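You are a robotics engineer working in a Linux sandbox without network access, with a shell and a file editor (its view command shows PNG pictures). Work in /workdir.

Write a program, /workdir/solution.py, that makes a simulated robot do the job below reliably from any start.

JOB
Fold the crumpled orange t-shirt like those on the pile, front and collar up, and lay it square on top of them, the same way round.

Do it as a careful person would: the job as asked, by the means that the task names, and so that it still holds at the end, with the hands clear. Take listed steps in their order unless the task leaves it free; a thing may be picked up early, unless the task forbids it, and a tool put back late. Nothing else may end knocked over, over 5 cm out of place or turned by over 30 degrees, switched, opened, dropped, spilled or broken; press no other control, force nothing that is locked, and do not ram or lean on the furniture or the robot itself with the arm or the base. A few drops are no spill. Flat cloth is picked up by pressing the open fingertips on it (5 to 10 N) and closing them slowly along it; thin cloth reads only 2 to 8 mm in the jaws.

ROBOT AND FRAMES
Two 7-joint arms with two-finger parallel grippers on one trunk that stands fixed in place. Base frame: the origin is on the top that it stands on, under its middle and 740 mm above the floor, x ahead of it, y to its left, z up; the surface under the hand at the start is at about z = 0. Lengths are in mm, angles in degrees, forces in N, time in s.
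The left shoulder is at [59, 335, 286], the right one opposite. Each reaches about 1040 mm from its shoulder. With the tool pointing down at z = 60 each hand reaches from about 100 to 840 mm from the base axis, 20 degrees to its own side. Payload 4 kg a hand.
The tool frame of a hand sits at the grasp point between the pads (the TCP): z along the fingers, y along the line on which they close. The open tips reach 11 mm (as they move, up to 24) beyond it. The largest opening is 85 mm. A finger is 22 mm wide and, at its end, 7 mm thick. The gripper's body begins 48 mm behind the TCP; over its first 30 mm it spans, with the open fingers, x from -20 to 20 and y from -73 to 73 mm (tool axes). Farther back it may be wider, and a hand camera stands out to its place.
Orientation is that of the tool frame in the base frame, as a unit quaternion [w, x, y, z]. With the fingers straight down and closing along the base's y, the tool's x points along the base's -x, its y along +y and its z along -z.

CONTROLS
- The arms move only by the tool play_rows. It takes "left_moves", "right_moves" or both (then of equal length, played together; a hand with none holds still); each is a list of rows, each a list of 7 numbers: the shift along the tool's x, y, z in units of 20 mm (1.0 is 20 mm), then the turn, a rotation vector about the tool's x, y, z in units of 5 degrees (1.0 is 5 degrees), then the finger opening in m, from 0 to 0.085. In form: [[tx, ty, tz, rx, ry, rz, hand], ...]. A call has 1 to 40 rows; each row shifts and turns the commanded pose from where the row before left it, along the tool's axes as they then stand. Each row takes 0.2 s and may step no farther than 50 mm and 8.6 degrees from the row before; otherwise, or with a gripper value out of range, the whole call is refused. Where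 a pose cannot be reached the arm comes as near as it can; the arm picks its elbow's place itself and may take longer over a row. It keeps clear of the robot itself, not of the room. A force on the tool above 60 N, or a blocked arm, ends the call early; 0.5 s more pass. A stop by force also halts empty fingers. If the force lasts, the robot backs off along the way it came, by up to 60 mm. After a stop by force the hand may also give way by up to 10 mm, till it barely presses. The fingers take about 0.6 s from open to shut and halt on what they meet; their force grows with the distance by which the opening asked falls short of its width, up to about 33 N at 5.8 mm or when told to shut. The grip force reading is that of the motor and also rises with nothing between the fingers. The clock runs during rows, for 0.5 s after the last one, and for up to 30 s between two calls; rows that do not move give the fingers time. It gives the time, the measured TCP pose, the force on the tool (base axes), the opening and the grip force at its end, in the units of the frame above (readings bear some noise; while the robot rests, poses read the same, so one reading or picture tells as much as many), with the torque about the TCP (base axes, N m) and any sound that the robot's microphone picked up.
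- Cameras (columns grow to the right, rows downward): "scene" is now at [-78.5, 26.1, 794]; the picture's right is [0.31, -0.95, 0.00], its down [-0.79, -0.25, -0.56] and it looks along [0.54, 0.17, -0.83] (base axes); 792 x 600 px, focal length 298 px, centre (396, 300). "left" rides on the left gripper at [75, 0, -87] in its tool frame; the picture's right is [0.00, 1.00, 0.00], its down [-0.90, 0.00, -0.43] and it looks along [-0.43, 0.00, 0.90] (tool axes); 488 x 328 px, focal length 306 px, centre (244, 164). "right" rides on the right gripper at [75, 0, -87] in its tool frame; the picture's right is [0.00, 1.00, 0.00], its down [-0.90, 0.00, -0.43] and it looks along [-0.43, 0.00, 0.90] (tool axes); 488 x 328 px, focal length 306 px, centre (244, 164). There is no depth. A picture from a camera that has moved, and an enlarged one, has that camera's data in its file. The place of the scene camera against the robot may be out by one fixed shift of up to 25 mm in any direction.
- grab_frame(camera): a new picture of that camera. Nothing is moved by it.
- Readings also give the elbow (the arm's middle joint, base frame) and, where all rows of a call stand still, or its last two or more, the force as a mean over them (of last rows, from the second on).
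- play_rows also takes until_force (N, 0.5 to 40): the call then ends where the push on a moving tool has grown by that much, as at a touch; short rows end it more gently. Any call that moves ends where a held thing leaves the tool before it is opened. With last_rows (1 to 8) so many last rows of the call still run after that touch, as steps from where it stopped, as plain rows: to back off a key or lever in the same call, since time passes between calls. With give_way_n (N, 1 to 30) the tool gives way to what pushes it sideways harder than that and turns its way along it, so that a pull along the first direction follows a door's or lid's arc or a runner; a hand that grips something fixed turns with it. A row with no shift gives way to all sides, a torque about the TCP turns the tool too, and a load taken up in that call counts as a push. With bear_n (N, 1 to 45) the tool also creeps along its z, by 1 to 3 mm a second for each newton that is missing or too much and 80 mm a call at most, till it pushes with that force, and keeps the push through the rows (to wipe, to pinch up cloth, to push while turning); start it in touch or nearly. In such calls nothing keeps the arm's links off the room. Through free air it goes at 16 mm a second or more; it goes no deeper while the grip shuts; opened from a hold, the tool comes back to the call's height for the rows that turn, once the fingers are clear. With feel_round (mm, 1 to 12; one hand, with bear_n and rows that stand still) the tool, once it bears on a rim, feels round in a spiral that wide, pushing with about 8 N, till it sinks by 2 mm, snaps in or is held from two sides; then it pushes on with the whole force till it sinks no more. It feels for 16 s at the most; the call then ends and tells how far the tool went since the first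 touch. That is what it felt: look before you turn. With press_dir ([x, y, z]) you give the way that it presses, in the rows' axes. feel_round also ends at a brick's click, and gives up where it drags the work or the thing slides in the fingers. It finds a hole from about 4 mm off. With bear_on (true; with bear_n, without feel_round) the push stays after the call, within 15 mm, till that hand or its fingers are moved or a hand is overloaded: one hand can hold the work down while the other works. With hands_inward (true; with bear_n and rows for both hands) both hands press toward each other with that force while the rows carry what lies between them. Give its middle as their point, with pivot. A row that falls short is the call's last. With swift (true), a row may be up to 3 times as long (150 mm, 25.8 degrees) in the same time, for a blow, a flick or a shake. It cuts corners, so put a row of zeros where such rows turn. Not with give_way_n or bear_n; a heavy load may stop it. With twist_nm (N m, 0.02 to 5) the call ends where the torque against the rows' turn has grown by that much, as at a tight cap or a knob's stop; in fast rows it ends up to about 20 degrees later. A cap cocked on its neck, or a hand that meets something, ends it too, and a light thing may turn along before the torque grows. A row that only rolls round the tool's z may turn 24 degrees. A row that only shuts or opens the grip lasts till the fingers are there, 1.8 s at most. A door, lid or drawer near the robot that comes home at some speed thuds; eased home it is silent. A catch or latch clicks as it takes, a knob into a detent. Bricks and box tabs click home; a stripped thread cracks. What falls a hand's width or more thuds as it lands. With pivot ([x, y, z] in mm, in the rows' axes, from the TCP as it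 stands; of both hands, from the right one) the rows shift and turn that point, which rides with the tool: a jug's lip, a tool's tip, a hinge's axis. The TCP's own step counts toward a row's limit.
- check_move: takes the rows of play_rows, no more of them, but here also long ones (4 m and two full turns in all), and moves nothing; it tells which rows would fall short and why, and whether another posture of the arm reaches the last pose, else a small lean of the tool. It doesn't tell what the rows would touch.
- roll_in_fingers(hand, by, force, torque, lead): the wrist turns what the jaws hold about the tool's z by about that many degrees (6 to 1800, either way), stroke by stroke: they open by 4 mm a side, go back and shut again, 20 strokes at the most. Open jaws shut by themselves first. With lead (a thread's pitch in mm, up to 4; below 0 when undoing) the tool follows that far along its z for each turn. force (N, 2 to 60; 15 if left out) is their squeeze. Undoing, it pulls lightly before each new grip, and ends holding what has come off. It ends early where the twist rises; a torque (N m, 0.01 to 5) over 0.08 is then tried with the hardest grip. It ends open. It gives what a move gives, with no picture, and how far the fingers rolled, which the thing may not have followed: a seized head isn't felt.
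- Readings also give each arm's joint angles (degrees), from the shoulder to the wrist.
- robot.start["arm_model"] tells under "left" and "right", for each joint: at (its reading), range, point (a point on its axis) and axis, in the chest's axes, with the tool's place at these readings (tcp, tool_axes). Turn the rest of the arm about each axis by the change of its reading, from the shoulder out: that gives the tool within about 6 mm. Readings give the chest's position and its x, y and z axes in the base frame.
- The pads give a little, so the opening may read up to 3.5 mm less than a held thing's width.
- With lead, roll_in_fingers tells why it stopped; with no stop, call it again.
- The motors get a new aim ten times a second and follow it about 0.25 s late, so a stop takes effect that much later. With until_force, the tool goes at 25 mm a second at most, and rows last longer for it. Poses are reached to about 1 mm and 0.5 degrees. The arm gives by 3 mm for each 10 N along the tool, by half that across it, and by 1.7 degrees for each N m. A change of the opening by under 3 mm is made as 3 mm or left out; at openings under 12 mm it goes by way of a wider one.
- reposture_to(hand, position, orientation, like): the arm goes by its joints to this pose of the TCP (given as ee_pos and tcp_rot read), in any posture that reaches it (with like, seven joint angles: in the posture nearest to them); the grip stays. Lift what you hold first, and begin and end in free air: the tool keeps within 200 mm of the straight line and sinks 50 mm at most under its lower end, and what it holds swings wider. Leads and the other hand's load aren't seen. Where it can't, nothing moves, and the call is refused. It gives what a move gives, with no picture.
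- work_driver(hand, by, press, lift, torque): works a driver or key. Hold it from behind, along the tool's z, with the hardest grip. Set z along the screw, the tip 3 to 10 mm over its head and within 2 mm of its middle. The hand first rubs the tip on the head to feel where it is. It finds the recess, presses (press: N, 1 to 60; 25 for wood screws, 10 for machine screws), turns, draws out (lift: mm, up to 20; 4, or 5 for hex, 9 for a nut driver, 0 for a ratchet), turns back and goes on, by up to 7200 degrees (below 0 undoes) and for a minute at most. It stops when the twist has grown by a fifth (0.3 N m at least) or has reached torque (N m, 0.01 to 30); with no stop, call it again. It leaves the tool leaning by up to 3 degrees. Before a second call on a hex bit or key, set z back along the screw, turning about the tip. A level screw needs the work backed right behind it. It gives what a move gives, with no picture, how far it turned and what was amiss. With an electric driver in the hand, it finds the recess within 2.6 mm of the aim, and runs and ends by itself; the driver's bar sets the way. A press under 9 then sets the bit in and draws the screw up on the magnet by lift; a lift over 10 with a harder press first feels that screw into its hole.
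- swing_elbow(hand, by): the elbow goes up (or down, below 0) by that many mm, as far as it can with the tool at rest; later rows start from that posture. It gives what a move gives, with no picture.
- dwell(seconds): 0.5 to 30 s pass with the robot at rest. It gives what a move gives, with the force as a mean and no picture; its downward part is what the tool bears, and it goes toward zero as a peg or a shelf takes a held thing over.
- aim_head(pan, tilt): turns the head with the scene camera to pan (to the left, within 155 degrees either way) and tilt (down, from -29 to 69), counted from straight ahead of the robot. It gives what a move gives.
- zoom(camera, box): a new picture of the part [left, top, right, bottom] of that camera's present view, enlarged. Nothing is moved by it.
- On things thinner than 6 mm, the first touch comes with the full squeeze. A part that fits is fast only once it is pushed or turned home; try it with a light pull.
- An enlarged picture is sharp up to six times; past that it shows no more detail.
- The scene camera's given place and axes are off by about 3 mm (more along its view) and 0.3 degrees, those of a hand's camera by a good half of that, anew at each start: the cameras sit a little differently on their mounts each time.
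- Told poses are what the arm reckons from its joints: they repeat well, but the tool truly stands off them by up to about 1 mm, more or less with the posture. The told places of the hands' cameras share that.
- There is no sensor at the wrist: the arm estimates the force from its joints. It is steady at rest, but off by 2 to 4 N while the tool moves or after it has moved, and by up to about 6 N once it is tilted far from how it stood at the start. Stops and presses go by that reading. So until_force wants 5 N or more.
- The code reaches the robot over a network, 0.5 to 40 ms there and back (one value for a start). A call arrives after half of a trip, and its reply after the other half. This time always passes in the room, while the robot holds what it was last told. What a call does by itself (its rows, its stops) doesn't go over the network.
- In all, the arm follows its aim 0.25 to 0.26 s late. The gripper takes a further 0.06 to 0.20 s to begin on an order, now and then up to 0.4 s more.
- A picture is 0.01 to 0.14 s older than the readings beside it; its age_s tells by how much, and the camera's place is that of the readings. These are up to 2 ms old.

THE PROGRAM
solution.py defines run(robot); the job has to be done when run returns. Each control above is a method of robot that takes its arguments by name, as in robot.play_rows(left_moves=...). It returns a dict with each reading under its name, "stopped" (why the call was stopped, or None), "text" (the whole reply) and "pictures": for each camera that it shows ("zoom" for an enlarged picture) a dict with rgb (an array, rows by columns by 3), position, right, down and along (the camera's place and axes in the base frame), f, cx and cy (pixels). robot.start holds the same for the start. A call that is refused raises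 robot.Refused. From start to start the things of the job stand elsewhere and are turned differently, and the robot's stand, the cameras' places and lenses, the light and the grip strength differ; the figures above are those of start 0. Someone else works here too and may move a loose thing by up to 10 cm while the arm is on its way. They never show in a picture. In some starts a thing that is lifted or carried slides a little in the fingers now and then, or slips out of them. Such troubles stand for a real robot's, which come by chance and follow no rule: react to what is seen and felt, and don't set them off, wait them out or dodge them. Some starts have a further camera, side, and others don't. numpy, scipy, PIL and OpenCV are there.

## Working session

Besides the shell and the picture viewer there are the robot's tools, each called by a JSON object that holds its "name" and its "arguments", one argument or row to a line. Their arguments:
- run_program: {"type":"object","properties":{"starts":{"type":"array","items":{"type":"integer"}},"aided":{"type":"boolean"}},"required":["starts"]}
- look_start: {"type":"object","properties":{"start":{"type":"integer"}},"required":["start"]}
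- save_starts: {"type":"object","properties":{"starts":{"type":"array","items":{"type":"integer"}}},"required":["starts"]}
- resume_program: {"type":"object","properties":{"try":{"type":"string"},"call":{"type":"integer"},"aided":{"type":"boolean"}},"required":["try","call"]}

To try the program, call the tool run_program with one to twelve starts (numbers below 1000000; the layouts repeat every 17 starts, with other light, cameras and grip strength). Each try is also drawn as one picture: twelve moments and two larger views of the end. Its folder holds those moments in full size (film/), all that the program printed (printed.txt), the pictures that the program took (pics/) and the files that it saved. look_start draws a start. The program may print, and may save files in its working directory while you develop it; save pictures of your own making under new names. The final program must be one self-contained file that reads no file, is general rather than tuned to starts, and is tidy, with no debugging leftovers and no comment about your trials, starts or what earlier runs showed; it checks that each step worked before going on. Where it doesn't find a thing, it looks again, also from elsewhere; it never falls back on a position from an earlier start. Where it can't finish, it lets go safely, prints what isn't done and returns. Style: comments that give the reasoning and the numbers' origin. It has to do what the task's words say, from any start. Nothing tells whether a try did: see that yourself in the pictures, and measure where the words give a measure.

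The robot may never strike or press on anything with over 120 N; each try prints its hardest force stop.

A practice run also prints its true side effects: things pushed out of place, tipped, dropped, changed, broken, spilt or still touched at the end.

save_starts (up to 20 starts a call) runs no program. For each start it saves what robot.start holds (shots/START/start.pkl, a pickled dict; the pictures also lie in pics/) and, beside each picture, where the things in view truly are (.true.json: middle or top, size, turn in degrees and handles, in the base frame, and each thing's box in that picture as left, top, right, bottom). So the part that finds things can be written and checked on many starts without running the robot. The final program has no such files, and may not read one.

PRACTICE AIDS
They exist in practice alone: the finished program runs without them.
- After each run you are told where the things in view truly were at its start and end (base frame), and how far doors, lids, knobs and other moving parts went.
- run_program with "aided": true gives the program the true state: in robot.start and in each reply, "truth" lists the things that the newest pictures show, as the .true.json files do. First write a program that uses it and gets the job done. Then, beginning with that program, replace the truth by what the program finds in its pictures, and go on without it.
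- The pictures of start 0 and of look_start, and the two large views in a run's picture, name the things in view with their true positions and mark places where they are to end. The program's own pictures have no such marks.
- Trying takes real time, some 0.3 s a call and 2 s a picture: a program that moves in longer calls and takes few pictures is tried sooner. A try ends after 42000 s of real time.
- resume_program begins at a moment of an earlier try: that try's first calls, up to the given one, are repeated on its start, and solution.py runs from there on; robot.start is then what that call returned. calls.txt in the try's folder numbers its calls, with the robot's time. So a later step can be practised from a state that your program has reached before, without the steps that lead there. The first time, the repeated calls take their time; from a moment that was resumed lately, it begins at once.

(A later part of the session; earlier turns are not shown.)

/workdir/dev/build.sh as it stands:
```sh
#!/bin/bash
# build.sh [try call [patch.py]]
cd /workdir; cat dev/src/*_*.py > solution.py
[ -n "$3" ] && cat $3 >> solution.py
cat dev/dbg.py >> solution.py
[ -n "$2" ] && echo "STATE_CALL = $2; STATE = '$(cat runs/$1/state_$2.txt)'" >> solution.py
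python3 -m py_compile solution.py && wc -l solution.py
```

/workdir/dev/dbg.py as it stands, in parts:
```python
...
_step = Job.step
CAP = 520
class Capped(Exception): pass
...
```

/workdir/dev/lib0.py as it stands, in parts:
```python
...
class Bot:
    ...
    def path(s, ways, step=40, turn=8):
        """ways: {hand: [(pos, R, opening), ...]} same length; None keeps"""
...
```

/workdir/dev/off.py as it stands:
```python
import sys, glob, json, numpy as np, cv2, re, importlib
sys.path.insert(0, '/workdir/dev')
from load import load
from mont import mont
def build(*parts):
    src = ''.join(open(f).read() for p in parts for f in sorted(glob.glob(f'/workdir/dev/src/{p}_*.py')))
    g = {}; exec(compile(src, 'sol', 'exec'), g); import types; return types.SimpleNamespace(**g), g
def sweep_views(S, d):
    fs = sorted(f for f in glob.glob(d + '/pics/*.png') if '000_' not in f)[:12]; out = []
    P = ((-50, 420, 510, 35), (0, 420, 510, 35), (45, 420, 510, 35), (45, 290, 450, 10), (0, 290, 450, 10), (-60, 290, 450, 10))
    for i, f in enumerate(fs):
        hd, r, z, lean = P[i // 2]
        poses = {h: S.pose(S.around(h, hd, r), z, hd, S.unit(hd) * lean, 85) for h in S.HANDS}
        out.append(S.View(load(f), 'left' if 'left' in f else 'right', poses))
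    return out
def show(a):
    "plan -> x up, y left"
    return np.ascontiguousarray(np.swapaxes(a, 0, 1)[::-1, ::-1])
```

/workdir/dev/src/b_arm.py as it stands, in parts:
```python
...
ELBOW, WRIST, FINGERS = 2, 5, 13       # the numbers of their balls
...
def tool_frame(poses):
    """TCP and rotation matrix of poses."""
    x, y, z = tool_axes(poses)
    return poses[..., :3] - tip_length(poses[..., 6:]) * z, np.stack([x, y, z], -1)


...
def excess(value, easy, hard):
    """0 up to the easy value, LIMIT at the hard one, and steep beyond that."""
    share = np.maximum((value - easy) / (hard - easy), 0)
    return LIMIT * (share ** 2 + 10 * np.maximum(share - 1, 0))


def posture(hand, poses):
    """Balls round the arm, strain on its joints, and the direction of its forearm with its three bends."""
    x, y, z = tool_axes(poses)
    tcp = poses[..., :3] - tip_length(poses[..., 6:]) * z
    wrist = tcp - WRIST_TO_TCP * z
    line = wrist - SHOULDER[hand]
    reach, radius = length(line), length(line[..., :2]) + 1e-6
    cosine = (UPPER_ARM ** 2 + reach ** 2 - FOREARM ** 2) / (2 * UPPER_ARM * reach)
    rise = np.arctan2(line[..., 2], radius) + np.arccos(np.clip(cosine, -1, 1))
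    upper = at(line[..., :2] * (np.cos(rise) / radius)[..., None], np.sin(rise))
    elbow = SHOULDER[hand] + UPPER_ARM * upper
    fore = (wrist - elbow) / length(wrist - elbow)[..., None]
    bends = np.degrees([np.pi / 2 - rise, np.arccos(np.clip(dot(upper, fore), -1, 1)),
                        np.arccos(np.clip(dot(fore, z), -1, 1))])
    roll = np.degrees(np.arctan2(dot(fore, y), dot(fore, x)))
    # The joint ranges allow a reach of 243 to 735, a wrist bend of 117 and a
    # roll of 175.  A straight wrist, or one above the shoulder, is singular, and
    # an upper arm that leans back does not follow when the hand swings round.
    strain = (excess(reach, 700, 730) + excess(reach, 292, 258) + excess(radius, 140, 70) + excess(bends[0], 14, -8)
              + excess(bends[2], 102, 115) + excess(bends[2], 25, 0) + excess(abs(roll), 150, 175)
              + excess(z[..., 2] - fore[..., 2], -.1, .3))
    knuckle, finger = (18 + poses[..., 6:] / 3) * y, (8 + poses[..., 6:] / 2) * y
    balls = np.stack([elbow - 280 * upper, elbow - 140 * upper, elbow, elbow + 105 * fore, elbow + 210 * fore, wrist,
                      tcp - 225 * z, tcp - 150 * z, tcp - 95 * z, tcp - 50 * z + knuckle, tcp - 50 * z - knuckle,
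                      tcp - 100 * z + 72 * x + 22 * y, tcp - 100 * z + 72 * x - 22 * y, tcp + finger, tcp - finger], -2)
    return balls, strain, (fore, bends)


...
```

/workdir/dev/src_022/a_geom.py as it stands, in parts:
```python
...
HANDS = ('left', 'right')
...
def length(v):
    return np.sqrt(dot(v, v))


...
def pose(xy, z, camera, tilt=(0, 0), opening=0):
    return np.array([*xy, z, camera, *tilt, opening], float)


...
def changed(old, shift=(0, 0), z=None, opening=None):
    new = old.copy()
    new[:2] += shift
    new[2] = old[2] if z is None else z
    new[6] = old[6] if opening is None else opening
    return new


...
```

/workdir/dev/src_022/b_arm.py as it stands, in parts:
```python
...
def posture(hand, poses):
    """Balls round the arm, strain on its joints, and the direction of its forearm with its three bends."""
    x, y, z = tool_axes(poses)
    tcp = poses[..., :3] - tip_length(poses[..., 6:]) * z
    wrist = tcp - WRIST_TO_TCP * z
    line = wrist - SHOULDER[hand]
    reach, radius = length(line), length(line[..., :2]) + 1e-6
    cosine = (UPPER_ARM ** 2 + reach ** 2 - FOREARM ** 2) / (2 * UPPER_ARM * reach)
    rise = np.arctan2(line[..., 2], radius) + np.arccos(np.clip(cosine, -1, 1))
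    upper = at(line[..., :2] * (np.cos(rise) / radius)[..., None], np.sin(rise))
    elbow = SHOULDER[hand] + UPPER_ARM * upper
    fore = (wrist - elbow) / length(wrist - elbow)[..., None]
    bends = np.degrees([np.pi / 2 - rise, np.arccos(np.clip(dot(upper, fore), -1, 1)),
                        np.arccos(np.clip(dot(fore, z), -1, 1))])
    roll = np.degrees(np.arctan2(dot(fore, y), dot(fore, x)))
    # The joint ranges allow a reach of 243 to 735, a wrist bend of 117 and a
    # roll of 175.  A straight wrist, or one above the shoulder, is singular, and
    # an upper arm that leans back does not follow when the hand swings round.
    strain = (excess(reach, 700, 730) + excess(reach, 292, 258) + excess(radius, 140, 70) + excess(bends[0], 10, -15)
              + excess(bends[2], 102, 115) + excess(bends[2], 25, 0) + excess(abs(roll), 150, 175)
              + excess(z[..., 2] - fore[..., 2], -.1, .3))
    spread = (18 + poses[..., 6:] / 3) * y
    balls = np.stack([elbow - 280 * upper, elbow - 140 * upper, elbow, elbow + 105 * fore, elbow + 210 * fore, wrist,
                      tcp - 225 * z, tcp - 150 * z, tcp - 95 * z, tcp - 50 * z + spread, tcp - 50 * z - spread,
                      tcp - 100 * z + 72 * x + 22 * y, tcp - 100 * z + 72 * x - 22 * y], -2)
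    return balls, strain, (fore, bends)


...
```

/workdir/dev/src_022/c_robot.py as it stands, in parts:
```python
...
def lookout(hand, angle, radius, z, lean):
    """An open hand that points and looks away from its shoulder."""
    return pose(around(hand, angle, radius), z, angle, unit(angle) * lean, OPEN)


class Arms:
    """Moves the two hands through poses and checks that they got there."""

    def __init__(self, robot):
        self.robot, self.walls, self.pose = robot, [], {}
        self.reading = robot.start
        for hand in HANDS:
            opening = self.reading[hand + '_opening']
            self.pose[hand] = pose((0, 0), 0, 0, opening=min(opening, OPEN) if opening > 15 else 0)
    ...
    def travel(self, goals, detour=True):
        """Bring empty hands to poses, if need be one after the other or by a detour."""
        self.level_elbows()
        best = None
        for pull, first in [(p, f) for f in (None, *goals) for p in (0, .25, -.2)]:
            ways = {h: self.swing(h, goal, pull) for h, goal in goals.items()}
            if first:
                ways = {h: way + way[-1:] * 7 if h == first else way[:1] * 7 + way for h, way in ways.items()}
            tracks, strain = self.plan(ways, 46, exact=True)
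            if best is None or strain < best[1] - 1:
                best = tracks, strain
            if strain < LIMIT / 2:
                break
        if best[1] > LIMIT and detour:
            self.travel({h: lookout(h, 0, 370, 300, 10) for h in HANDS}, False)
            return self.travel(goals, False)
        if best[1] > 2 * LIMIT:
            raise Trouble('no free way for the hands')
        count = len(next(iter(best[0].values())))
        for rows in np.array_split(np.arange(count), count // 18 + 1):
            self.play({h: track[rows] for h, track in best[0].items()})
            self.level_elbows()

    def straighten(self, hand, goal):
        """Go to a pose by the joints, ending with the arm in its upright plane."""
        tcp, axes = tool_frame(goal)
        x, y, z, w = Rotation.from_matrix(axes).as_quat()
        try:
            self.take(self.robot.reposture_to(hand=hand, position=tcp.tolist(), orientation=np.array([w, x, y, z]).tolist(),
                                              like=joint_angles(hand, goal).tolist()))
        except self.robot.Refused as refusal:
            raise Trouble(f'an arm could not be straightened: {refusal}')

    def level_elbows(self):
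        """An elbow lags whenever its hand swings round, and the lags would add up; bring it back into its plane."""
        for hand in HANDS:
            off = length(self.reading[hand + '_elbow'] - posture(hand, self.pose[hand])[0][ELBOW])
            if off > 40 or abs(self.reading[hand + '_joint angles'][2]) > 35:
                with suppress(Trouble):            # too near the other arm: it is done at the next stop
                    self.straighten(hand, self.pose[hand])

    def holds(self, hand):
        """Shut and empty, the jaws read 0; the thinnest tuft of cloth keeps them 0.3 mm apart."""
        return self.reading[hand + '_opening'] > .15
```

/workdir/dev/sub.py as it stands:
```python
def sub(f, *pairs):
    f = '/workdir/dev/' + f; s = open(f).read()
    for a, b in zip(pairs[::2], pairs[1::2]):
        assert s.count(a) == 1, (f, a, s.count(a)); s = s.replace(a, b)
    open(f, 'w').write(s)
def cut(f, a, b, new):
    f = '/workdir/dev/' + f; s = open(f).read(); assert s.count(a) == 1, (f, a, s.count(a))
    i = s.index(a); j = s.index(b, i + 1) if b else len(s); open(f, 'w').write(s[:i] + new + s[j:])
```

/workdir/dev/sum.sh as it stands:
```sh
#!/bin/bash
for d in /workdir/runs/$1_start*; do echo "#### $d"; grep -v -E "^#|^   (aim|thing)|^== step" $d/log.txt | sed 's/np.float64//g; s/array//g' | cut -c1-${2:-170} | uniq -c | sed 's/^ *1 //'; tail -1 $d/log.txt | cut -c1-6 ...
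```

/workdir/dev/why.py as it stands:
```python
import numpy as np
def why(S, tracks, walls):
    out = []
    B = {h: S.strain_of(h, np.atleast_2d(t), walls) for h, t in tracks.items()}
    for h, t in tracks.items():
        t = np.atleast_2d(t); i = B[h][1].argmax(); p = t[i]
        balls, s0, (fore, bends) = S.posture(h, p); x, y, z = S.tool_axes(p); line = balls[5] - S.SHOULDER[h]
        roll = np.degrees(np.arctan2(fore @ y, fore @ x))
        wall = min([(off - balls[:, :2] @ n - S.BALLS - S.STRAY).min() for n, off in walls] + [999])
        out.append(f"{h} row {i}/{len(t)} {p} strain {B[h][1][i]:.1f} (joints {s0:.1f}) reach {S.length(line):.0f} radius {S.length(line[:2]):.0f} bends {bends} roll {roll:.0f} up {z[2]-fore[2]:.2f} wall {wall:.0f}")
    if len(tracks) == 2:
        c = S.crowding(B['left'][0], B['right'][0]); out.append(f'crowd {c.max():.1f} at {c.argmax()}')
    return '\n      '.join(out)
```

```bash
cd /workdir/dev; head -1 /tmp/t8_9.txt | sed 's/np.float64//g; s/array//g'; grep "^layout" ../runs/022_start9/log.txt | sed 's/array//g' ; grep "^layout" ../runs/022_start2/log.txt| sed 's/array//g';  head -1 /tmp/t8_2.txt | sed 's/np.float64//g; s/array//g'; (WHY=4 N=4 python3 t8.py 9 u 2>&1 | cut -c1-220 > /tmp/a.txt &  WHY=4 python3 t8.py 0 u 2>&1 | cut -c1-220 > /tmp/b.txt; wait); cat /tmp/a.txt; tail -32 /tmp/b.txt
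```

```text
{'frame': ([  80., -502.,  -89.]), 'size': ([202., 238.]), 'top': (31.628540659256778), 'body': ([198., 226.])} {'shift': ([  0., 200.]), 'side': -1, 'flat': ([364., 159., 170.]), 'drags': {'left': ([406.,  96., 184.]), 'right': ([ 455., -366.,   10.])}, 'spread': ([ 301., -240.,  350.]), 'spread_side': -1, 'planned_cramp': (0.09000000357627869)}
layout {'shift': ([  0., 200.]), 'side': -1, 'flat': ([385., 145., 164.]), 'drags': {'left': ([406.,  96., 184.]), 'right': ([ 441., -429.,   10.])}, 'spread': ([ 161., -121.,  284.]), 'spread_side': -1, 'planned_cramp': np.float64(0.2552277147769928)}
layout {'shift': ([  0., 120.]), 'side': -1, 'flat': ([420., 110., 166.]), 'drags': {'left': ([406.,  89., 184.]), 'right': ([ 476., -464.,    6.])}, 'spread': ([ 196., -156.,  286.]), 'spread_side': -1, 'planned_cramp': np.float64(0.0179434884339571)}
{'frame': ([ 127., -553.,  -89.]), 'size': ([200., 236.]), 'top': (33.90317590935367), 'body': ([196., 224.])} {'shift': ([  0., 120.]), 'side': -1, 'flat': ([406., 124., 170.]), 'drags': {'left': ([406.,  89., 184.]), 'right': ([ 476., -394.,   10.])}, 'spread': ([ 196., -135.,  276.]), 'spread_side': -1, 'planned_cramp': (0.0)}
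{'frame': array([  80., -502.,  -89.]), 'size': array([202., 238.]), 'top': np.float64(31.628540659256778), 'body': array([198., 226.])} {'shift': array([  0., 200.]), 'side': -1, 'flat': array([364., 159., 170.]), 'drag
   look [0.4, 1.1, 0.5, 0.0, 0.0]  wall 69(look_at) arm 102(look_at) lim 13(feelr4) err 0 repost 5
heap True rating 0.6 plans [2.0, 1.4, 0.2] t 43.8 -> 75.8 cpu 0.3  wall 82(approach) arm 93(approach) lim 12(carryr6) err 0 repost 3
   look [2.2]  wall 84(look_at) arm 280(look_at) lim 12(look_atl6) err 0 repost 2
tip True rating 0.1 plans [0.6, 0.1, 0.2] t 85.7 -> 107.8 cpu 0.2  wall 75(approach) arm 259(carry) lim 15(carryr6) err 0 repost 2
   look [0.5]  wall 86(look_at) arm 272(look_at) lim 13(look_atl6) err 0 repost 0
   WHY lead 8.8 left row 17/18 [183. 187. 400. -54.  -8.  16.   0.] strain 8.8 (joints 8.8) reach 520 radius 289 bends [ -3.  91. 110.] roll -0 up -0.99 wall 322
      right row 17/18 [558. 121. 400. 100.  24.   8.   0.] strain 0.9 (joints 0.0) reach 685 radius 544 bends [34. 43. 80.] roll 52 up -1.12 wall 36
      crowd 0.0 at 0
   WHY lead 13.7 left row 18/19 [183. 187. 400. -54.  -8.  16.   0.] strain 8.8 (joints 8.8) reach 520 radius 289 bends [ -3.  91. 110.] roll -0 up -0.99 wall 322
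      right row 14/19 [604. -35. 400.  79.  61.  -1.   0.] strain 12.0 (joints 0.1) reach 478 radius 391 bends [ 15. 100.  45.] roll -17 up -0.06 wall 4
      crowd 0.0 at 0
   WHY lead 8.8 left row 17/18 [183. 187. 400. -54.  -8.  16.   0.] strain 8.8 (joints 8.8) reach 520 radius 289 bends [ -3.  91. 110.] roll -0 up -0.99 wall 322
      right row 17/18 [558. 121. 400. 100.  24.  16.   0.] strain 0.9 (joints 0.0) reach 654 radius 513 bends [28. 55. 68.] roll 54 up -0.99 wall 36
      crowd 0.0 at 0
   WHY lead 183.9 left row 20/21 [183. 187. 400. -54.  -8.  16.   0.] strain 8.8 (joints 8.8) reach 520 radius 289 bends [ -3.  91. 110.] roll -0 up -0.99 wall 322
      right row 14/21 [668. -89. 400.  70.  64.  -4.   0.] strain 179.9 (joints 0.6) reach 481 radius 403 bends [ 17. 100.  39.] roll -27 up 0.00 wall -58
      crowd 0.0 at 17
spread True rating 6.7 plans [0.2, 8.8, 13.7, 8.8, 183.9, -0.7] t 111.3 -> 132.0 cpu 0.6  wall 52(carry) arm 45(release) lim 7(carryl6) err 0 repost 1
   look [-1.6]  wall 80(look_at) arm 75(look_at) lim 15(look_atl6) err 0 repost 2
spread False rating 29.2 plans [] t 141.1 -> 141.1 cpu 0.1 
   look [] 
heap True rating 0.1 plans [0.2, 0.0, 0.2] t 141.1 -> 163.6 cpu 0.3  wall 81(approach) arm 226(approach) lim 16(carryr6) err 0 repost 1
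Not done: the shirt does not lie folded and square on the pile.
end 163.6 18.307065117 [  79. -505.  -89.] 
hem True rating 1.8 plans [0.0, 0.8, 0.9] t 138.8 -> 159.1 cpu 0.4  wall 104(approach) arm 104(lead) lim 10(leadl4) err 0 repost 1
   look [0.2]  wall 200(look_at) arm 83(look_at) lim 17(look_atl6) err 0 repost 1
hem True rating 2.7 plans [3.9, 0.9, 0.9] t 165.4 -> 186.8 cpu 0.4  wall 195(carry) arm 38(approach) lim 9(leadl4) err 0 repost 0
   look [0.2]  wall 211(look_at) arm 86(look_at) lim 17(look_atl4) err 0 repost 2
side True rating 0.0 plans [0.0, 0.0] t 195.5 -> 217.4 cpu 0.3  wall 187(approach) arm 213(pinch) lim 25(approachl6) err 0 repost 2
   look [0.1]  wall 173(look_at) arm 243(look_at) lim 25(look_atl6) err 0 repost 0
side True rating 0.6 plans [0.1, 0.0] t 219.7 -> 232.2 cpu 0.2  wall 173(approach) arm 107(approach) lim 10(pinchl4) err 0 repost 0
   look [0.1]  wall 187(look_at) arm 176(look_at) lim 21(look_atl6) err 0 repost 1
   WHY approach 4.4 left row 32/41 [ 281.  114.  166. -158.   -4.  -12.   49.] strain 0.9 (joints 0.7) reach 353 radius 288 bends [  8. 125.  46.] roll -138 up -0.30 wall 179
      right row 21/41 [334.  61. 261.   4.  25.  36.  58.] strain 8.2 (joints 8.2) reach 330 radius 252 bends [  2. 129.   5.] roll -45 up -0.07 wall 557
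      crowd 1.7 at 31
tow True rating 3.5 plans [4.4, 1.1] t 237.7 -> 263.9 cpu 0.4  wall 187(approach) arm 41(lead) lim 15(pinchl4) err 1 repost 3
   look [2.8]  wall 204(look_at) arm 44(look_at) lim 17(look_atr4) err 0 repost 1
   WHY approach 6.1 left row 0/32 [ 383.  229.  323. -100.  -15.  -31.   84.] strain 0.0 (joints 0.0) reach 508 radius 409 bends [16. 94. 92.] roll -113 up -0.49 wall 182
      right row 31/32 [475. 218.  98. -36.  -2.  -3.  39.] strain 6.1 (joints 6.1) reach 725 radius 710 bends [70. 19. 94.] roll -89 up -1.00 wall 538
      crowd 0.0 at 0
   WHY approach 80.7 left row 26/43 [433. 259. 199.  34.   9. -54.  59.] strain 7.0 (joints 7.0) reach 397 radius 383 bends [ 30. 117.  71.] roll -32 up 0.25 wall 178
      right row 10/43 [395. 206. 314. -32.  50.  33.  71.] strain 25.3 (joints 25.3) reach 439 radius 396 bends [ 22. 108.  36.] roll 178 up 0.14 wall 434
      crowd 127.3 at 19
   WHY approach 6.1 left row 0/40 [ 383.  229.  323. -100.  -15.  -31.   84.] strain 0.0 (joints 0.0) reach 508 radius 409 bends [16. 94. 92.] roll -113 up -0.49 wall 182
      right row 39/40 [475. 218.  98. -36.  -2.  -3.  39.] strain 6.1 (joints 6.1) reach 725 radius 710 bends [70. 19. 94.] roll -89 up -1.00 wall 538
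      crowd 0.0 at 0
   WHY approach 35.2 left row 11/50 [ 384.  226.  330. -108.    0.  -43.   85.] strain 1.0 (joints 0.7) reach 441 radius 341 bends [  8. 108.  83.] roll -139 up -0.30 wall 168
      right row 49/50 [475. 218.  98. -36.  -2.  -3.  39.] strain 6.1 (joints 6.1) reach 725 radius 710 bends [70. 19. 94.] roll -89 up -1.00 wall 538
      crowd 124.9 at 9
half True rating 6.0 plans [6.1, 6.1, 80.7, 6.1, 6.1, 6.1, 6.1, 6.1, 35.2, 0.1] t 271.5 -> 294.2 cpu 0.7  wall 191(approach) arm 44(approach) lim 2(releasel7) err 0 repost 2
   look [0.6, 0.0]  wall 201(look_at) arm 58(look_at) lim 17(look_atl6) err 0 repost 1
   WHY approach 47.2 left row 29/30 [130. -20.  99. -36.   8.   6.  51.] strain 1.1 (joints 0.0) reach 407 radius 383 bends [ 26. 115.  46.] roll 59 up -0.22 wall 206
      right row 11/30 [350.  48. 280. -36.  42.  30.  67.] strain 12.0 (joints 12.0) reach 315 radius 245 bends [  3. 132.  27.] roll 173 up 0.08 wall 530
      crowd 94.5 at 19
stack True rating 11.9 plans [47.2, 1.1, 0.3, 0.1, 0.1] t 302.6 -> 326.7 cpu 0.5  wall 172(lead) arm 80(pinch) lim 4(pinchr4) err 0 repost 1
end 336.4 21.291607383 [655. 484.  46.]  wall 192(look_at) arm 119(look_at) lim 30(look_atl7) err 0 repost 2
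```

```bash
cd /workdir/dev; grep -n "Trying\|letting" ../runs/022_start9/log.txt; grep -B22 -A6 "fell short" ../runs/022_start9/log.txt | cut -c1-260 | head -70
```

```text
53:Trying again: a move ended early: a hand fell short
   thing {'name': 'folded small t-shirt', 'centre': [79.0, -505.0, 31.0], 'size': [189.0, 229.0, 21.0], 'yaw': -89.0, 'tilt': 0, 'foot_top_z': [21.0, 42.0]}
   thing {'name': 'folded small t-shirt', 'centre': [78.0, -513.0, 10.0], 'size': [189.0, 229.0, 21.0], 'yaw': -91.0, 'tilt': 0, 'foot_top_z': [-2.0, 22.0]}
   find_pile {'frame': array([  82., -506.,  -87.]), 'size': array([188., 228.]), 'top': np.float64(39.9909662808531), 'body': array([184., 216.])}
layout {'shift': array([  0., 200.]), 'side': -1, 'flat': array([385., 145., 164.]), 'drags': {'left': array([406.,  96., 184.]), 'right': array([ 441., -429.,   10.])}, 'spread': array([ 161., -121.,  284.]), 'spread_side': -1, 'planned_cramp': np.float64(0.2
pile {'frame': array([  82., -506.,  -87.]), 'size': array([188., 228.]), 'top': np.float64(39.9909662808531), 'body': array([184., 216.])}
== step after call 29 things [(array([434., 376.]), 717), (array([  74., -512.]), 400)] ['drop']
#30 [100s t=66.6 cpu9.7] look_at10  [314,-136,367] F[-2,1,5] o85.2 g0 q[34,26,-1,81,-50,81,40] | [274,-219,292] F[-1,1,0] o84.8 g0 q[-52,2,-66,111,-9,79,151]
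#31 [103s t=70.4 cpu0.0] straighten0  [313,-136,367] F[-2,1,5] o85.2 g0 q[34,27,-1,81,-50,81,40] | [274,-220,292] F[0,1,0] o85.2 g0 q[-38,0,-51,111,-10,79,152]
#32 [106s t=73.0 cpu0.0] look_at10  [322,-71,340] F[0,0,3] o85.2 g0 q[44,24,5,76,-27,85,21] | [154,-74,260] F[0,0,-2] o85.2 g0 q[-73,-20,-117,105,-18,85,168]
#33 pic right cpu0.0 own [[134, -32, 1], [62, -115, 1], [197, -128, 1], [85, -96, 11]] neck [177.0, -83.0, 2.0] open 0.22 top 68.0
   hem None
-- do ['heap'] t=73.0 rating 0.4
#34 [112s t=77.2 cpu0.4] approach13  [426,132,302] F[0,1,2] o85.2 g0 q[32,20,18,85,-16,84,16] | [151,-52,193] F[-1,1,-1] o72.8 g0 q[-62,-40,-90,115,-41,82,90]
#35 [116s t=80.9 cpu0.0] approach13  [409,330,261] F[0,1,1] o85.2 g0 q[25,8,29,107,-4,65,5] | [146,-29,126] F[0,1,-1] o59.5 g0 q[-63,-42,-98,125,-53,67,-6]
#36 [177s t=85.6 cpu0.0] feel23 stopped in row 21 (right hand): the force on the tool changed by as much as was asked; the commanded pose now lies on th [409,330,261] F[0,1,1] o85.2 g0 q[25,8,29,107,-4,65,5] | [146,-29,33] F[0,1,4] o60.0 g0 q[-76,-46,-121,130,
#37 [296s t=88.9 cpu0.0] pinch7  [409,330,261] F[0,1,1] o85.2 g0 q[25,8,29,107,-4,65,5] | [146,-30,37] F[-2,-1,7] o15.5 g11 q[-76,-46,-121,130,-66,51,3]
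#38 [358s t=90.3 cpu0.0] shut1  [409,330,261] F[0,1,1] o85.2 g0 q[25,8,29,107,-4,65,5] | [146,-30,37] F[-2,-1,10] o11.5 g34 q[-76,-46,-121,130,-66,51,4]
#39 [472s t=93.9 cpu0.0] carry15  [409,330,261] F[0,1,1] o85.2 g0 q[25,8,29,107,-4,65,5] | [359,3,517] F[0,1,-1] o10.5 g32 q[-94,-27,-94,51,-38,112,-49]
#40 [573s t=97.7 cpu0.0] lead16  [409,330,261] F[0,1,1] o85.2 g0 q[25,8,29,107,-4,65,5] | [442,-427,39] F[-1,5,12] o9.5 g30 q[-157,-54,-115,115,-63,57,-15]
#41 [624s t=99.6 cpu0.0] release7  [409,330,261] F[0,1,1] o85.2 g0 q[25,9,29,107,-4,65,5] | [447,-461,106] F[-1,1,0] o16.0 g2 q[-158,-49,-109,109,-53,64,-19]
== step after call 41 things [(array([434., 376.]), 717), (array([  74., -512.]), 400)] ['heap']
#42 [652s t=102.7 cpu0.1] look_at12  [378,-94,484] F[0,0,1] o85.2 g0 q[66,18,10,57,8,87,-45] | [402,-330,341] F[-2,2,0] o85.2 g0 q[-140,-35,-91,86,-35,108,-88]
Trying again: a move ended early: a hand fell short
#43 [652s t=103.4 cpu0.0] let_go1  [379,-93,484] F[0,0,1] o85.2 g0 q[66,18,10,57,8,87,-45] | [403,-330,340] F[-2,1,0] o85.2 g0 q[-140,-35,-91,86,-35,108,-88]
#44 [653s t=104.2 cpu0.0] let_go1  [379,-93,484] F[0,0,1] o85.2 g0 q[66,18,10,57,8,87,-45] | [403,-330,340] F[-2,1,0] o85.2 g0 q[-140,-35,-91,86,-35,108,-88]
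== step after call 44 things [(array([434., 376.]), 717), (array([  74., -512.]), 400)] ['heap']
#45 [657s t=110.8 cpu0.0] straighten0  [379,-93,483] F[0,0,1] o85.2 g0 q[66,18,10,57,8,87,-45] | [402,-330,340] F[-1,1,0] o85.2 g0 q[-9,13,0,88,-10,91,-125]
#46 [658s t=111.5 cpu0.0] look_at1  [356,-129,500] F[1,0,1] o85.2 g0 q[70,21,10,50,10,91,-48] | [402,-330,340] F[0,1,0] o85.2 g0 q[-9,13,0,88,-9,92,-125]
#47 pic left cpu0.0 own [[432, -293, 2], [342, -236, 2], [459, -359, 1], [438, -390, 18]] neck [467.0, -460.0, 2.0] open 0.24 top 68.0
```

```bash
cd /workdir/dev; cat > /tmp/ed.py <<'EOF'
import sys; sys.path.insert(0, '/workdir/dev')
from sub import sub, cut
sub('src/b_arm.py', "excess(bends[0], 14, -8)", "excess(bends[0], 10, -15)")
sub('src/c_robot.py', "class Arms:", '''AT_REST = {hand: lookout(hand, 0, 390, 250, 0) for hand in HANDS}     # far from each other and from any joint's limit


class Arms:''',
 "        self.level_elbows()\n        best = None", "        self.level_elbows(self.pose, AT_REST)\n        best = None",
 "self.travel({h: lookout(h, 0, 370, 300, 10) for h in HANDS}, False)", "self.travel(AT_REST, False)",
 "            self.level_elbows()\n", "            self.level_elbows(self.pose)\n")
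cut('src/c_robot.py', "    def level_elbows(", "    def holds(", '''    def level_elbows(self, *places):
        """An elbow lags whenever its hand swings round, and the lags would add up.

        It is brought back into its plane at the first of these places where that works.
        """
        for place, hand in ((place, hand) for place in places for hand in HANDS):
            off = length(self.reading[hand + '_elbow'] - posture(hand, self.pose[hand])[0][ELBOW])
            if off > 40 or abs(self.reading[hand + '_joint angles'][2]) > 35:
                with suppress(Trouble):            # too near the other arm: it is done at the next stop
                    self.straighten(hand, place[hand])

''')
sub('src/c_robot.py', """        tcp, axes = tool_frame(goal)
        x, y, z, w""", """        tcp, axes = tool_frame(changed(goal, opening=self.pose[hand][6]))
        x, y, z, w""")
sub('src/c_robot.py', "OPEN)\n\n\nAT_REST", "OPEN)\n\n\nAT_REST")
EOF
python3 /tmp/ed.py; ./t8all.sh | cut -c1-200 | grep -v "^   look \[[-0-9. ,]*\]  wall [0-9]\{2,3\}(look_at) arm [0-9]\{3\}"
```

```text
## 0
{'frame': ([656., 484.,  46.]), 'size': ([199., 235.]), 'top': (35.0), 'body': ([195., 223.])} {'shift': ([0., 0.]), 'side': 1, 'flat': ([245.,  26., 324.]), 'drags': {'left': ([336., 565., 194.]), 'r
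   look [0.2, 1.5, 0.0, 0.0, 0.0]  wall 100(sweep) arm 167(look_at) lim 15(approachr6) err 0 repost 6
heap True rating 0.4 plans [0.0, 0.4, 0.2] t 49.7 -> 68.6 cpu 0.3  wall 178(approach) arm 176(approach) lim 14(carryl6) err 0 repost 0
tip True rating 0.4 plans [0.0, 0.6, 0.2] t 74.7 -> 95.5 cpu 0.3  wall 170(release) arm 121(approach) lim 13(carryl6) err 0 repost 1
spread True rating 0.5 plans [0.0, 0.0, 0.4] t 97.6 -> 113.5 cpu 0.5  wall 120(release) arm 153(approach) lim 9(releasel4) err 0 repost 0
spread True rating 1.0 plans [0.0, 0.1, 0.3] t 119.0 -> 140.0 cpu 0.5  wall 80(approach) arm 180(release) lim 8(pinchl4) err 0 repost 1
hem False rating 113.5 plans [] t 142.5 -> 142.5 cpu 0.0 
   look [] 
hem False rating 113.5 plans [] t 142.5 -> 142.5 cpu 0.0 
   look [] 
hem True rating 1.8 plans [0.0, 1.0, 0.9] t 142.5 -> 162.8 cpu 0.4  wall 104(approach) arm 104(lead) lim 10(leadl4) err 0 repost 1
   look [0.1]  wall 200(look_at) arm 97(look_at) lim 18(look_atl4) err 0 repost 1
hem True rating 3.0 plans [2.3, 0.3, 0.9] t 169.1 -> 196.7 cpu 0.5  wall 194(carry) arm 49(pinch) lim 9(leadl4) err 0 repost 1
   look [0.1]  wall 207(look_at) arm 97(look_at) lim 18(look_atl4) err 0 repost 3
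side True rating 0.0 plans [0.0, 0.0] t 209.0 -> 228.5 cpu 0.3  wall 191(approach) arm 209(approach) lim 22(approachl6) err 0 repost 2
side True rating 0.9 plans [0.0, 0.2] t 230.8 -> 246.7 cpu 0.3  wall 176(approach) arm 120(approach) lim 13(pinchl4) err 0 repost 1
tow True rating 4.3 plans [24.2, 0.5, 1.3] t 249.0 -> 263.0 cpu 0.2  wall 188(approach) arm 86(pinch) lim 13(pinchl4) err 0 repost 1
   look [32.3, 0.3]  wall 193(look_at) arm 36(look_at) lim 16(look_atl6) err 0 repost 0
half True rating 4.2 plans [0.4, 0.3] t 266.1 -> 282.1 cpu 0.3  wall 192(lead) arm 38(approach) lim 0(releasel7) err 0 repost 1
   look [-0.3, 0.0]  wall 187(look_at) arm 35(look_at) lim 14(look_atr4) err 0 repost 1
stack True rating 11.7 plans [53.4, 0.9, 0.6, 0.2, 0.1] t 290.1 -> 314.4 cpu 0.5  wall 172(lead) arm 70(approach) lim 3(pinchr4) err 0 repost 1
end 321.1 21.448698329 [655. 484.  46.]  wall 192(look_at) arm 124(look_at) lim 32(look_atl7) err 0 repost 1
## 2
{'frame': ([ 131., -553.,  -89.]), 'size': ([200., 236.]), 'top': (33.90317590935367), 'body': ([196., 224.])} {'shift': ([  0., 120.]), 'side': -1, 'flat': ([420., 110., 166.]), 'drags': {'left': ([4
   look [0.3, 1.0, 0.0, 0.2, 0.2]  wall 102(sweep) arm 182(look_at) lim 8(feelr4) err 0 repost 4
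heap True rating 0.5 plans [0.0, 0.9, 0.0] t 40.2 -> 59.9 cpu 0.3  wall 133(release) arm 160(approach) lim 11(pinchr4) err 0 repost 0
tip True rating 0.1 plans [0.6, 0.1, 0.0] t 66.0 -> 87.9 cpu 0.2  wall 114(approach) arm 267(carry) lim 13(carryr6) err 0 repost 2
spread True rating 2.5 plans [0.0, 0.6, 1.7] t 91.0 -> 106.7 cpu 0.5  wall 73(carry) arm 227(release) lim 4(releaser4) err 0 repost 0
spread True rating 2.9 plans [0.2, 0.8, 1.6] t 109.4 -> 128.2 cpu 0.5  wall 66(stretch) arm 186(carry) lim 6(releaser4) err 0 repost 0
hem True rating 1.8 plans [0.1, 3.7, 1.2] t 134.1 -> 151.2 cpu 0.4  wall 46(release) arm 64(carry) lim 13(releasel4) err 0 repost 0
hem True rating 2.6 plans [3.4, 2.0, 1.1] t 157.1 -> 184.9 cpu 0.4  wall 46(release) arm 51(approach) lim 11(approachr4) err 1 repost 2
side True rating 3.0 plans [0.2, 2.0] t 190.8 -> 202.8 cpu 0.3  wall 77(approach) arm 78(approach) lim 7(leadr4) err 0 repost 0
side True rating 0.3 plans [0.5, 0.2] t 213.8 -> 229.9 cpu 0.3  wall 38(pinch) arm 225(approach) lim 13(releaser4) err 0 repost 1
half True rating 0.6 plans [6.9, 6.9, 8.9, 6.9, 6.9, 82.9, 6.9, 6.9, 6.9, 0.0] t 232.0 -> 247.4 cpu 0.5  wall 75(release) arm 21(approach) lim 18(approachr6) err 0 repost 1
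push [  0. 120.] [0.0, 0.2, 0.1] 264.9  wall 96(look_at) arm 74(look_at) lim 12(pushr4) err 0 repost 1
stack True rating 2.7 plans [0.7, 0.0, 0.5, 0.6] t 266.8 -> 291.1 cpu 0.4  wall 41(approach) arm 45(lead) lim 16(pinchl4) err 0 repost 1
push [   0. -126.] [0.0, 0.0, 0.0] 309.2  wall 158(approach) arm 122(look_at) lim 16(pushr4) err 0 repost 2
end 311.3 26.451654514 [ 123. -555.  -89.]  wall 240(look_at) arm 156(look_at) lim 17(look_atr6) err 0 repost 0
## 9
{'frame': ([  80., -502.,  -89.]), 'size': ([202., 238.]), 'top': (31.62854065925675), 'body': ([198., 226.])} {'shift': ([  0., 200.]), 'side': -1, 'flat': ([364., 159., 170.]), 'drags': {'left': ([4
   look [0.3, 1.4, 0.5, 0.0, 2.7]  wall 69(look_at) arm 84(look_at) lim 9(look_atr7) err 0 repost 5
heap True rating 0.6 plans [0.7, 0.9, 0.1] t 46.7 -> 71.3 cpu 0.3  wall 85(approach) arm 128(approach) lim 13(carryr6) err 0 repost 1
tip True rating 0.2 plans [0.1, 1.1, 0.1] t 80.2 -> 98.9 cpu 0.2  wall 114(release) arm 252(carry) lim 10(carryr6) err 0 repost 1
spread True rating 5.0 plans [0.0, 7.2, 7.2, 7.2, 154.2, -0.0] t 104.8 -> 125.7 cpu 0.6  wall 47(lead) arm 76(release) lim 9(carryl6) err 0 repost 1
   look [3.1]  wall 79(look_at) arm 82(look_at) lim 16(look_atr6) err 0 repost 2
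spread True rating 14.4 plans [26.6, 4.8, 75.4, 4.8, 4.8, 39.2, 11.9, 4.8, 133.1, 8.6, 9.3, 8.5, 167.3, -2.1] t 136.5 -> 158.2 cpu 0.9  wall 28(stretch) arm 51(lead) lim 3(stretchl6) err 0 repost 0
hem True rating 2.8 plans [0.1, 1.5, 0.6] t 164.1 -> 184.4 cpu 0.4  wall 49(release) arm 42(carry) lim 6(releasel4) err 0 repost 1
hem True rating 2.9 plans [3.9, 3.6, 0.6] t 187.1 -> 212.9 cpu 0.5  wall 49(release) arm 38(approach) lim 6(releasel4) err 0 repost 1
side True rating 4.0 plans [0.4, 2.9] t 218.6 -> 233.0 cpu 0.3  wall 104(approach) arm 39(pinch) lim 5(pinchl4) err 0 repost 1
side True rating 0.3 plans [0.5, 0.0] t 238.3 -> 254.6 cpu 0.3  wall 38(pinch) arm 128(approach) lim 19(releaser4) err 0 repost 1
half True rating 0.6 plans [5.1, 5.1, 5.1, 5.1, 5.1, 5.1, 5.1, 5.1, 5.1, 0.1] t 256.9 -> 272.1 cpu 0.5  wall 60(approach) arm 27(approach) lim 15(releasel4) err 0 repost 1
push [  0. 200.] [0.1, 0.7, 0.1] 299.9  wall 97(look_at) arm 39(look_at) lim 10(pushr4) err 0 repost 3
stack True rating 4.1 plans [3.3, 1.0, 0.5, 0.4] t 305.2 -> 328.7 cpu 0.4  wall 46(approach) arm 59(carry) lim 8(leadl4) err 0 repost 1
push [  -0. -205.] [0.1, 0.0, 0.0] 347.2  wall 77(push) arm 86(approach) lim 10(pushr4) err 0 repost 2
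end 364.5 25.732402491 [  74. -505.  -89.]  wall 76(look_at) arm 108(look_at) lim 12(look_atr6) err 0 repost 3
## 14
{'frame': ([619., 448.,  46.]), 'size': ([198., 235.]), 'top': (35.0), 'body': ([194., 223.])} {'shift': ([0., 0.]), 'side': 1, 'flat': ([210.,  -9., 324.]), 'drags': {'left': ([266., 530., 204.]), 'r
   look [0.1, 1.5, 0.0, 0.0, 0.0]  wall 100(sweep) arm 176(look_at) lim 15(approachr6) err 0 repost 6
heap True rating 0.4 plans [0.0, 0.3, 0.2] t 49.5 -> 68.2 cpu 0.3  wall 152(release) arm 146(approach) lim 13(carryl6) err 0 repost 0
tip True rating 0.4 plans [0.0, 0.7, 0.2] t 71.3 -> 86.4 cpu 0.2  wall 152(release) arm 117(approach) lim 13(carryl6) err 0 repost 0
spread True rating 0.6 plans [0.0, 0.1, 0.6] t 88.5 -> 104.8 cpu 0.5  wall 152(pinch) arm 120(release) lim 6(releasel4) err 0 repost 0
spread True rating 0.8 plans [0.0, 0.1, 0.2] t 110.3 -> 128.3 cpu 0.5  wall 134(approach) arm 167(release) lim 10(pinchl4) err 0 repost 0
hem False rating 109.8 plans [] t 133.8 -> 133.8 cpu 0.0 
   look [] 
hem False rating 109.8 plans [] t 133.8 -> 133.8 cpu 0.0 
   look [] 
hem True rating 2.0 plans [0.0, 1.4, 1.2] t 133.8 -> 154.3 cpu 0.4  wall 140(approach) arm 77(lead) lim 9(leadl4) err 0 repost 1
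side True rating 0.1 plans [0.0, 0.1] t 161.0 -> 174.3 cpu 0.3  wall 211(approach) arm 140(approach) lim 19(approachl6) err 0 repost 0
side True rating 2.1 plans [0.0, 2.4] t 176.8 -> 189.7 cpu 0.3  wall 175(approach) arm 126(approach) lim 5(pinchl4) err 0 repost 0
tow True rating 3.8 plans [58.8, 0.2, 0.6] t 195.2 -> 211.8 cpu 0.3  wall 191(approach) arm 77(approach) lim 10(pinchl4) err 0 repost 2
   look [25.1, 0.4]  wall 200(look_at) arm 65(look_at) lim 16(look_atl6) err 0 repost 0
half True rating 6.4 plans [7.3, 7.3, 51.2, 7.3, 7.3, 7.3, 7.3, 7.3, 7.3, 0.1] t 214.9 -> 230.7 cpu 0.5  wall 199(lead) arm 38(approach) lim 0(releasel7) err 0 repost 1
   look [1.3, 0.0]  wall 201(look_at) arm 56(look_at) lim 15(look_atl6) err 0 repost 4
stack True rating 5.1 plans [48.6, 0.5, 0.5, 0.1, 0.3] t 247.7 -> 272.4 cpu 0.5  wall 138(lead) arm 72(approach) lim 6(pinchr4) err 0 repost 1
end 278.1 18.476610889 [619. 448.  46.]  wall 158(look_at) arm 126(look_at) lim 13(look_atl6) err 0 repost 1
```

```bash
cd /workdir/dev; sed -i 's/^CAP = 520/CAP = 600/' dbg.py; ./build.sh; rm -rf src_023; cp -r src src_023
```

```text
1772 solution.py
```

{"name": "run_program", "arguments": {
  "starts": [7,8,10,13,15,16,0,1,3,6,9,28],
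  "aided": true
}}

```text
start 7: the program ran to its end; ended at 624 s after 282 calls; force stops 0; side effects: none; picture: runs/023_start7/film.png
truly, at the start (base frame, mm): small t-shirt middle [413.0, 222.0, 24.0], its own corners (two of the hem, then the upper outer ends) [[355.0, 191.0, 1.0], [460.0, 159.0, 1.0], [417.0, 287.0, 1.0], [433.0, 172.0, 11.0]], the middle of its top edge [384.0, 251.0, 2.0], 22% lying open; folded small t-shirt middle [655.0, 484.0, 31.0], turned 46.0 degrees; folded small t-shirt middle [661.0, 489.0, 10.0], turned 44.0 degrees
truly, at the end (base frame, mm): small t-shirt middle [321.0, 268.0, 6.0], its own corners (two of the hem, then the upper outer ends) [[115.0, 238.0, 11.0], [286.0, 29.0, 2.0], [492.0, 212.0, 1.0], [224.0, 502.0, 7.0]], the middle of its top edge [442.0, 370.0, 2.0], 83% lying open; shallow wash basket middle [-211.0, 83.0, 28.0], turned 53.0 degrees

start 8: the program ran to its end; ended at 617 s after 281 calls; force stops 0; side effects: none; picture: runs/023_start8/film.png
truly, at the start (base frame, mm): small t-shirt middle [330.0, 263.0, 24.0], its own corners (two of the hem, then the upper outer ends) [[298.0, 205.0, 1.0], [404.0, 235.0, 1.0], [298.0, 320.0, 1.0], [374.0, 231.0, 11.0]], the middle of its top edge [290.0, 271.0, 2.0], 22% lying open; folded small t-shirt middle [655.0, 484.0, 31.0], turned 46.0 degrees; folded small t-shirt middle [661.0, 489.0, 10.0], turned 44.0 degrees
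truly, at the end (base frame, mm): small t-shirt middle [243.0, 299.0, 9.0], its own corners (two of the hem, then the upper outer ends) [[366.0, 90.0, 2.0], [464.0, 374.0, 2.0], [257.0, 531.0, 1.0], [48.0, 134.0, 7.0]], the middle of its top edge [222.0, 299.0, 1.0], 66% lying open; shallow wash basket middle [-211.0, 83.0, 28.0], turned 53.0 degrees; folded small t-shirt middle [655.0, 484.0, 31.0], turned 46.0 degrees

start 10: the program ran to its end; ended at 623 s after 282 calls; force stops 0; side effects: none; picture: runs/023_start10/film.png
truly, at the start (base frame, mm): small t-shirt middle [422.0, 281.0, 24.0], its own corners (two of the hem, then the upper outer ends) [[386.0, 225.0, 1.0], [493.0, 249.0, 1.0], [393.0, 340.0, 1.0], [464.0, 247.0, 11.0]], the middle of its top edge [382.0, 292.0, 2.0], 22% lying open; folded small t-shirt middle [655.0, 484.0, 31.0], turned 46.0 degrees; folded small t-shirt middle [661.0, 489.0, 10.0], turned 44.0 degrees
truly, at the end (base frame, mm): small t-shirt middle [285.0, 79.0, 8.0], its own corners (two of the hem, then the upper outer ends) [[203.0, -134.0, 7.0], [132.0, -93.0, 17.0], [357.0, 169.0, 28.0], [373.0, 185.0, 16.0]], the middle of its top edge [384.0, 249.0, 2.0], 55% lying open; shallow wash basket middle [-211.0, 83.0, 28.0], turned 53.0 degrees

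start 13: the program ran to its end; ended at 394 s after 188 calls; force stops 0; side effects: none; picture: runs/023_start13/film.png
truly, at the start (base frame, mm): small t-shirt middle [405.0, 244.0, 24.0], its own corners (two of the hem, then the upper outer ends) [[363.0, 193.0, 1.0], [472.0, 204.0, 1.0], [383.0, 306.0, 1.0], [442.0, 205.0, 11.0]], the middle of its top edge [366.0, 260.0, 2.0], 22% lying open; folded small t-shirt middle [655.0, 484.0, 31.0], turned 46.0 degrees; folded small t-shirt middle [661.0, 489.0, 10.0], turned 44.0 degrees
truly, at the end (base frame, mm): small t-shirt middle [663.0, 473.0, 55.0], its own corners (two of the hem, then the upper outer ends) [[544.0, 507.0, 54.0], [628.0, 579.0, 53.0], [643.0, 521.0, 54.0], [663.0, 484.0, 46.0]], the middle of its top edge [577.0, 535.0, 49.0], 28% lying open

start 15: the program ran to its end; ended at 631 s after 292 calls; force stops 0; side effects: none; picture: runs/023_start15/film.png
truly, at the start (base frame, mm): small t-shirt middle [416.0, 246.0, 24.0], its own corners (two of the hem, then the upper outer ends) [[379.0, 191.0, 1.0], [487.0, 211.0, 1.0], [390.0, 306.0, 1.0], [457.0, 210.0, 11.0]], the middle of its top edge [377.0, 258.0, 2.0], 22% lying open; folded small t-shirt middle [655.0, 484.0, 31.0], turned 46.0 degrees; folded small t-shirt middle [661.0, 489.0, 10.0], turned 44.0 degrees
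truly, at the end (base frame, mm): small t-shirt middle [233.0, 257.0, 6.0], its own corners (two of the hem, then the upper outer ends) [[325.0, 27.0, 2.0], [421.0, 287.0, 2.0], [214.0, 524.0, 9.0], [127.0, 53.0, 5.0]], the middle of its top edge [264.0, 275.0, 6.0], 65% lying open; shallow wash basket middle [-211.0, 83.0, 28.0], turned 53.0 degrees; folded small t-shirt middle [655.0, 484.0, 31.0], turned 46.0 degrees

start 16: the program ran to its end; ended at 635 s after 302 calls; force stops 0; side effects: none; picture: runs/023_start16/film.png
truly, at the start (base frame, mm): small t-shirt middle [378.0, 270.0, 24.0], its own corners (two of the hem, then the upper outer ends) [[327.0, 227.0, 1.0], [436.0, 217.0, 1.0], [368.0, 334.0, 1.0], [407.0, 224.0, 11.0]], the middle of its top edge [343.0, 292.0, 2.0], 22% lying open; folded small t-shirt middle [655.0, 484.0, 31.0], turned 46.0 degrees; folded small t-shirt middle [661.0, 489.0, 10.0], turned 44.0 degrees
truly, at the end (base frame, mm): small t-shirt middle [372.0, 412.0, 19.0], its own corners (two of the hem, then the upper outer ends) [[459.0, 559.0, 4.0], [294.0, 537.0, 19.0], [356.0, 238.0, 1.0], [381.0, 358.0, 1.0]], the middle of its top edge [348.0, 304.0, 1.0], 33% lying open; folded small t-shirt middle [655.0, 484.0, 31.0], turned 46.0 degrees; folded small t-shirt middle [661.0, 489.0, 10.0], turned 44.0 degrees

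start 0: the program ran to its end; ended at 614 s after 291 calls; force stops 0; side effects: none; picture: runs/023_start0/film.png
truly, at the start (base frame, mm): small t-shirt middle [428.0, 216.0, 24.0], its own corners (two of the hem, then the upper outer ends) [[401.0, 156.0, 1.0], [504.0, 195.0, 1.0], [391.0, 270.0, 1.0], [475.0, 189.0, 11.0]], the middle of its top edge [387.0, 221.0, 2.0], 22% lying open; folded small t-shirt middle [655.0, 484.0, 31.0], turned 46.0 degrees; folded small t-shirt middle [661.0, 489.0, 10.0], turned 44.0 degrees
truly, at the end (base frame, mm): small t-shirt middle [238.0, 269.0, 8.0], its own corners (two of the hem, then the upper outer ends) [[389.0, 77.0, 2.0], [439.0, 319.0, 4.0], [228.0, 488.0, 1.0], [76.0, 148.0, 7.0]], the middle of its top edge [223.0, 254.0, 6.0], 64% lying open; shallow wash basket middle [-211.0, 83.0, 28.0], turned 53.0 degrees; folded small t-shirt middle [655.0, 484.0, 31.0], turned 46.0 degrees

start 1: the program ran to its end; ended at 624 s after 282 calls; force stops 0; side effects: none; picture: runs/023_start1/film.png
truly, at the start (base frame, mm): small t-shirt middle [384.0, 225.0, 24.0], its own corners (two of the hem, then the upper outer ends) [[365.0, 161.0, 1.0], [462.0, 212.0, 1.0], [341.0, 274.0, 1.0], [434.0, 203.0, 11.0]], the middle of its top edge [343.0, 224.0, 2.0], 22% lying open; folded small t-shirt middle [655.0, 484.0, 31.0], turned 46.0 degrees; folded small t-shirt middle [661.0, 489.0, 10.0], turned 44.0 degrees
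truly, at the end (base frame, mm): small t-shirt middle [389.0, 198.0, 6.0], its own corners (two of the hem, then the upper outer ends) [[385.0, -75.0, 14.0], [130.0, 119.0, 4.0], [283.0, 426.0, 8.0], [601.0, 173.0, 2.0]], the middle of its top edge [515.0, 353.0, 2.0], 90% lying open; shallow wash basket middle [-211.0, 83.0, 28.0], turned 53.0 degrees

start 3: the program ran to its end; ended at 613 s after 286 calls; force stops 0; side effects: none; picture: runs/023_start3/film.png
truly, at the start (base frame, mm): small t-shirt middle [387.0, 250.0, 24.0], its own corners (two of the hem, then the upper outer ends) [[331.0, 215.0, 1.0], [438.0, 190.0, 1.0], [387.0, 316.0, 1.0], [410.0, 201.0, 11.0]], the middle of its top edge [356.0, 277.0, 2.0], 22% lying open; folded small t-shirt middle [655.0, 484.0, 31.0], turned 46.0 degrees; folded small t-shirt middle [661.0, 489.0, 10.0], turned 44.0 degrees
truly, at the end (base frame, mm): small t-shirt middle [277.0, 84.0, 9.0], its own corners (two of the hem, then the upper outer ends) [[194.0, -133.0, 11.0], [108.0, -74.0, 9.0], [286.0, 223.0, 28.0], [290.0, 182.0, 7.0]], the middle of its top edge [386.0, 252.0, 2.0], 53% lying open; shallow wash basket middle [-211.0, 83.0, 28.0], turned 53.0 degrees

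start 6: the program ran to its end; ended at 630 s after 286 calls; force stops 0; side effects: none; picture: runs/023_start6/film.png
truly, at the start (base frame, mm): small t-shirt middle [343.0, 235.0, 24.0], its own corners (two of the hem, then the upper outer ends) [[301.0, 184.0, 1.0], [410.0, 194.0, 1.0], [322.0, 297.0, 1.0], [380.0, 196.0, 11.0]], the middle of its top edge [305.0, 251.0, 2.0], 22% lying open; folded small t-shirt middle [655.0, 484.0, 31.0], turned 46.0 degrees; folded small t-shirt middle [661.0, 489.0, 10.0], turned 44.0 degrees
truly, at the end (base frame, mm): small t-shirt middle [374.0, 215.0, 4.0], its own corners (two of the hem, then the upper outer ends) [[365.0, -46.0, 9.0], [116.0, 124.0, 2.0], [290.0, 385.0, 1.0], [573.0, 229.0, 1.0]], the middle of its top edge [491.0, 376.0, 2.0], 94% lying open; shallow wash basket middle [-211.0, 83.0, 28.0], turned 53.0 degrees

start 9: the program ran to its end; ended at 610 s after 264 calls; force stops 0; side effects: none; picture: runs/023_start9/film.png
truly, at the start (base frame, mm): small t-shirt middle [139.0, -98.0, 24.0], its own corners (two of the hem, then the upper outer ends) [[134.0, -32.0, 1.0], [62.0, -115.0, 1.0], [197.0, -128.0, 1.0], [85.0, -96.0, 11.0]], the middle of its top edge [177.0, -83.0, 2.0], 22% lying open
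truly, at the end (base frame, mm): small t-shirt middle [431.0, -224.0, 16.0], its own corners (two of the hem, then the upper outer ends) [[373.0, -65.0, 2.0], [369.0, -160.0, 19.0], [434.0, -485.0, 11.0], [419.0, -37.0, 17.0]], the middle of its top edge [373.0, -263.0, 2.0], 37% lying open; shallow wash basket middle [408.0, 390.0, 28.0], turned -82.0 degrees; folded small t-shirt middle [79.0, -505.0, 31.0], turned -89.0 degrees; folded small t-shirt middle [78.0, -513.0, 10.0], turned -91.0 degrees

start 28: the program ran to its end; ended at 606 s after 268 calls; force stops 0; side effects: none; picture: runs/023_start28/film.png
truly, at the start (base frame, mm): small t-shirt middle [142.0, -131.0, 24.0], its own corners (two of the hem, then the upper outer ends) [[150.0, -65.0, 1.0], [63.0, -131.0, 1.0], [192.0, -173.0, 1.0], [89.0, -117.0, 11.0]], the middle of its top edge [182.0, -124.0, 2.0], 22% lying open; folded small t-shirt middle [129.0, -555.0, 31.0], turned -89.0 degrees; folded small t-shirt middle [128.0, -563.0, 10.0], turned -91.0 degrees
truly, at the end (base frame, mm): small t-shirt middle [393.0, 11.0, 13.0], its own corners (two of the hem, then the upper outer ends) [[356.0, 132.0, 9.0], [453.0, 115.0, 16.0], [438.0, -17.0, 9.0], [346.0, -5.0, 9.0]], the middle of its top edge [406.0, 114.0, 7.0], 28% lying open; shallow wash basket middle [458.0, 340.0, 28.0], turned -82.0 degrees
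```

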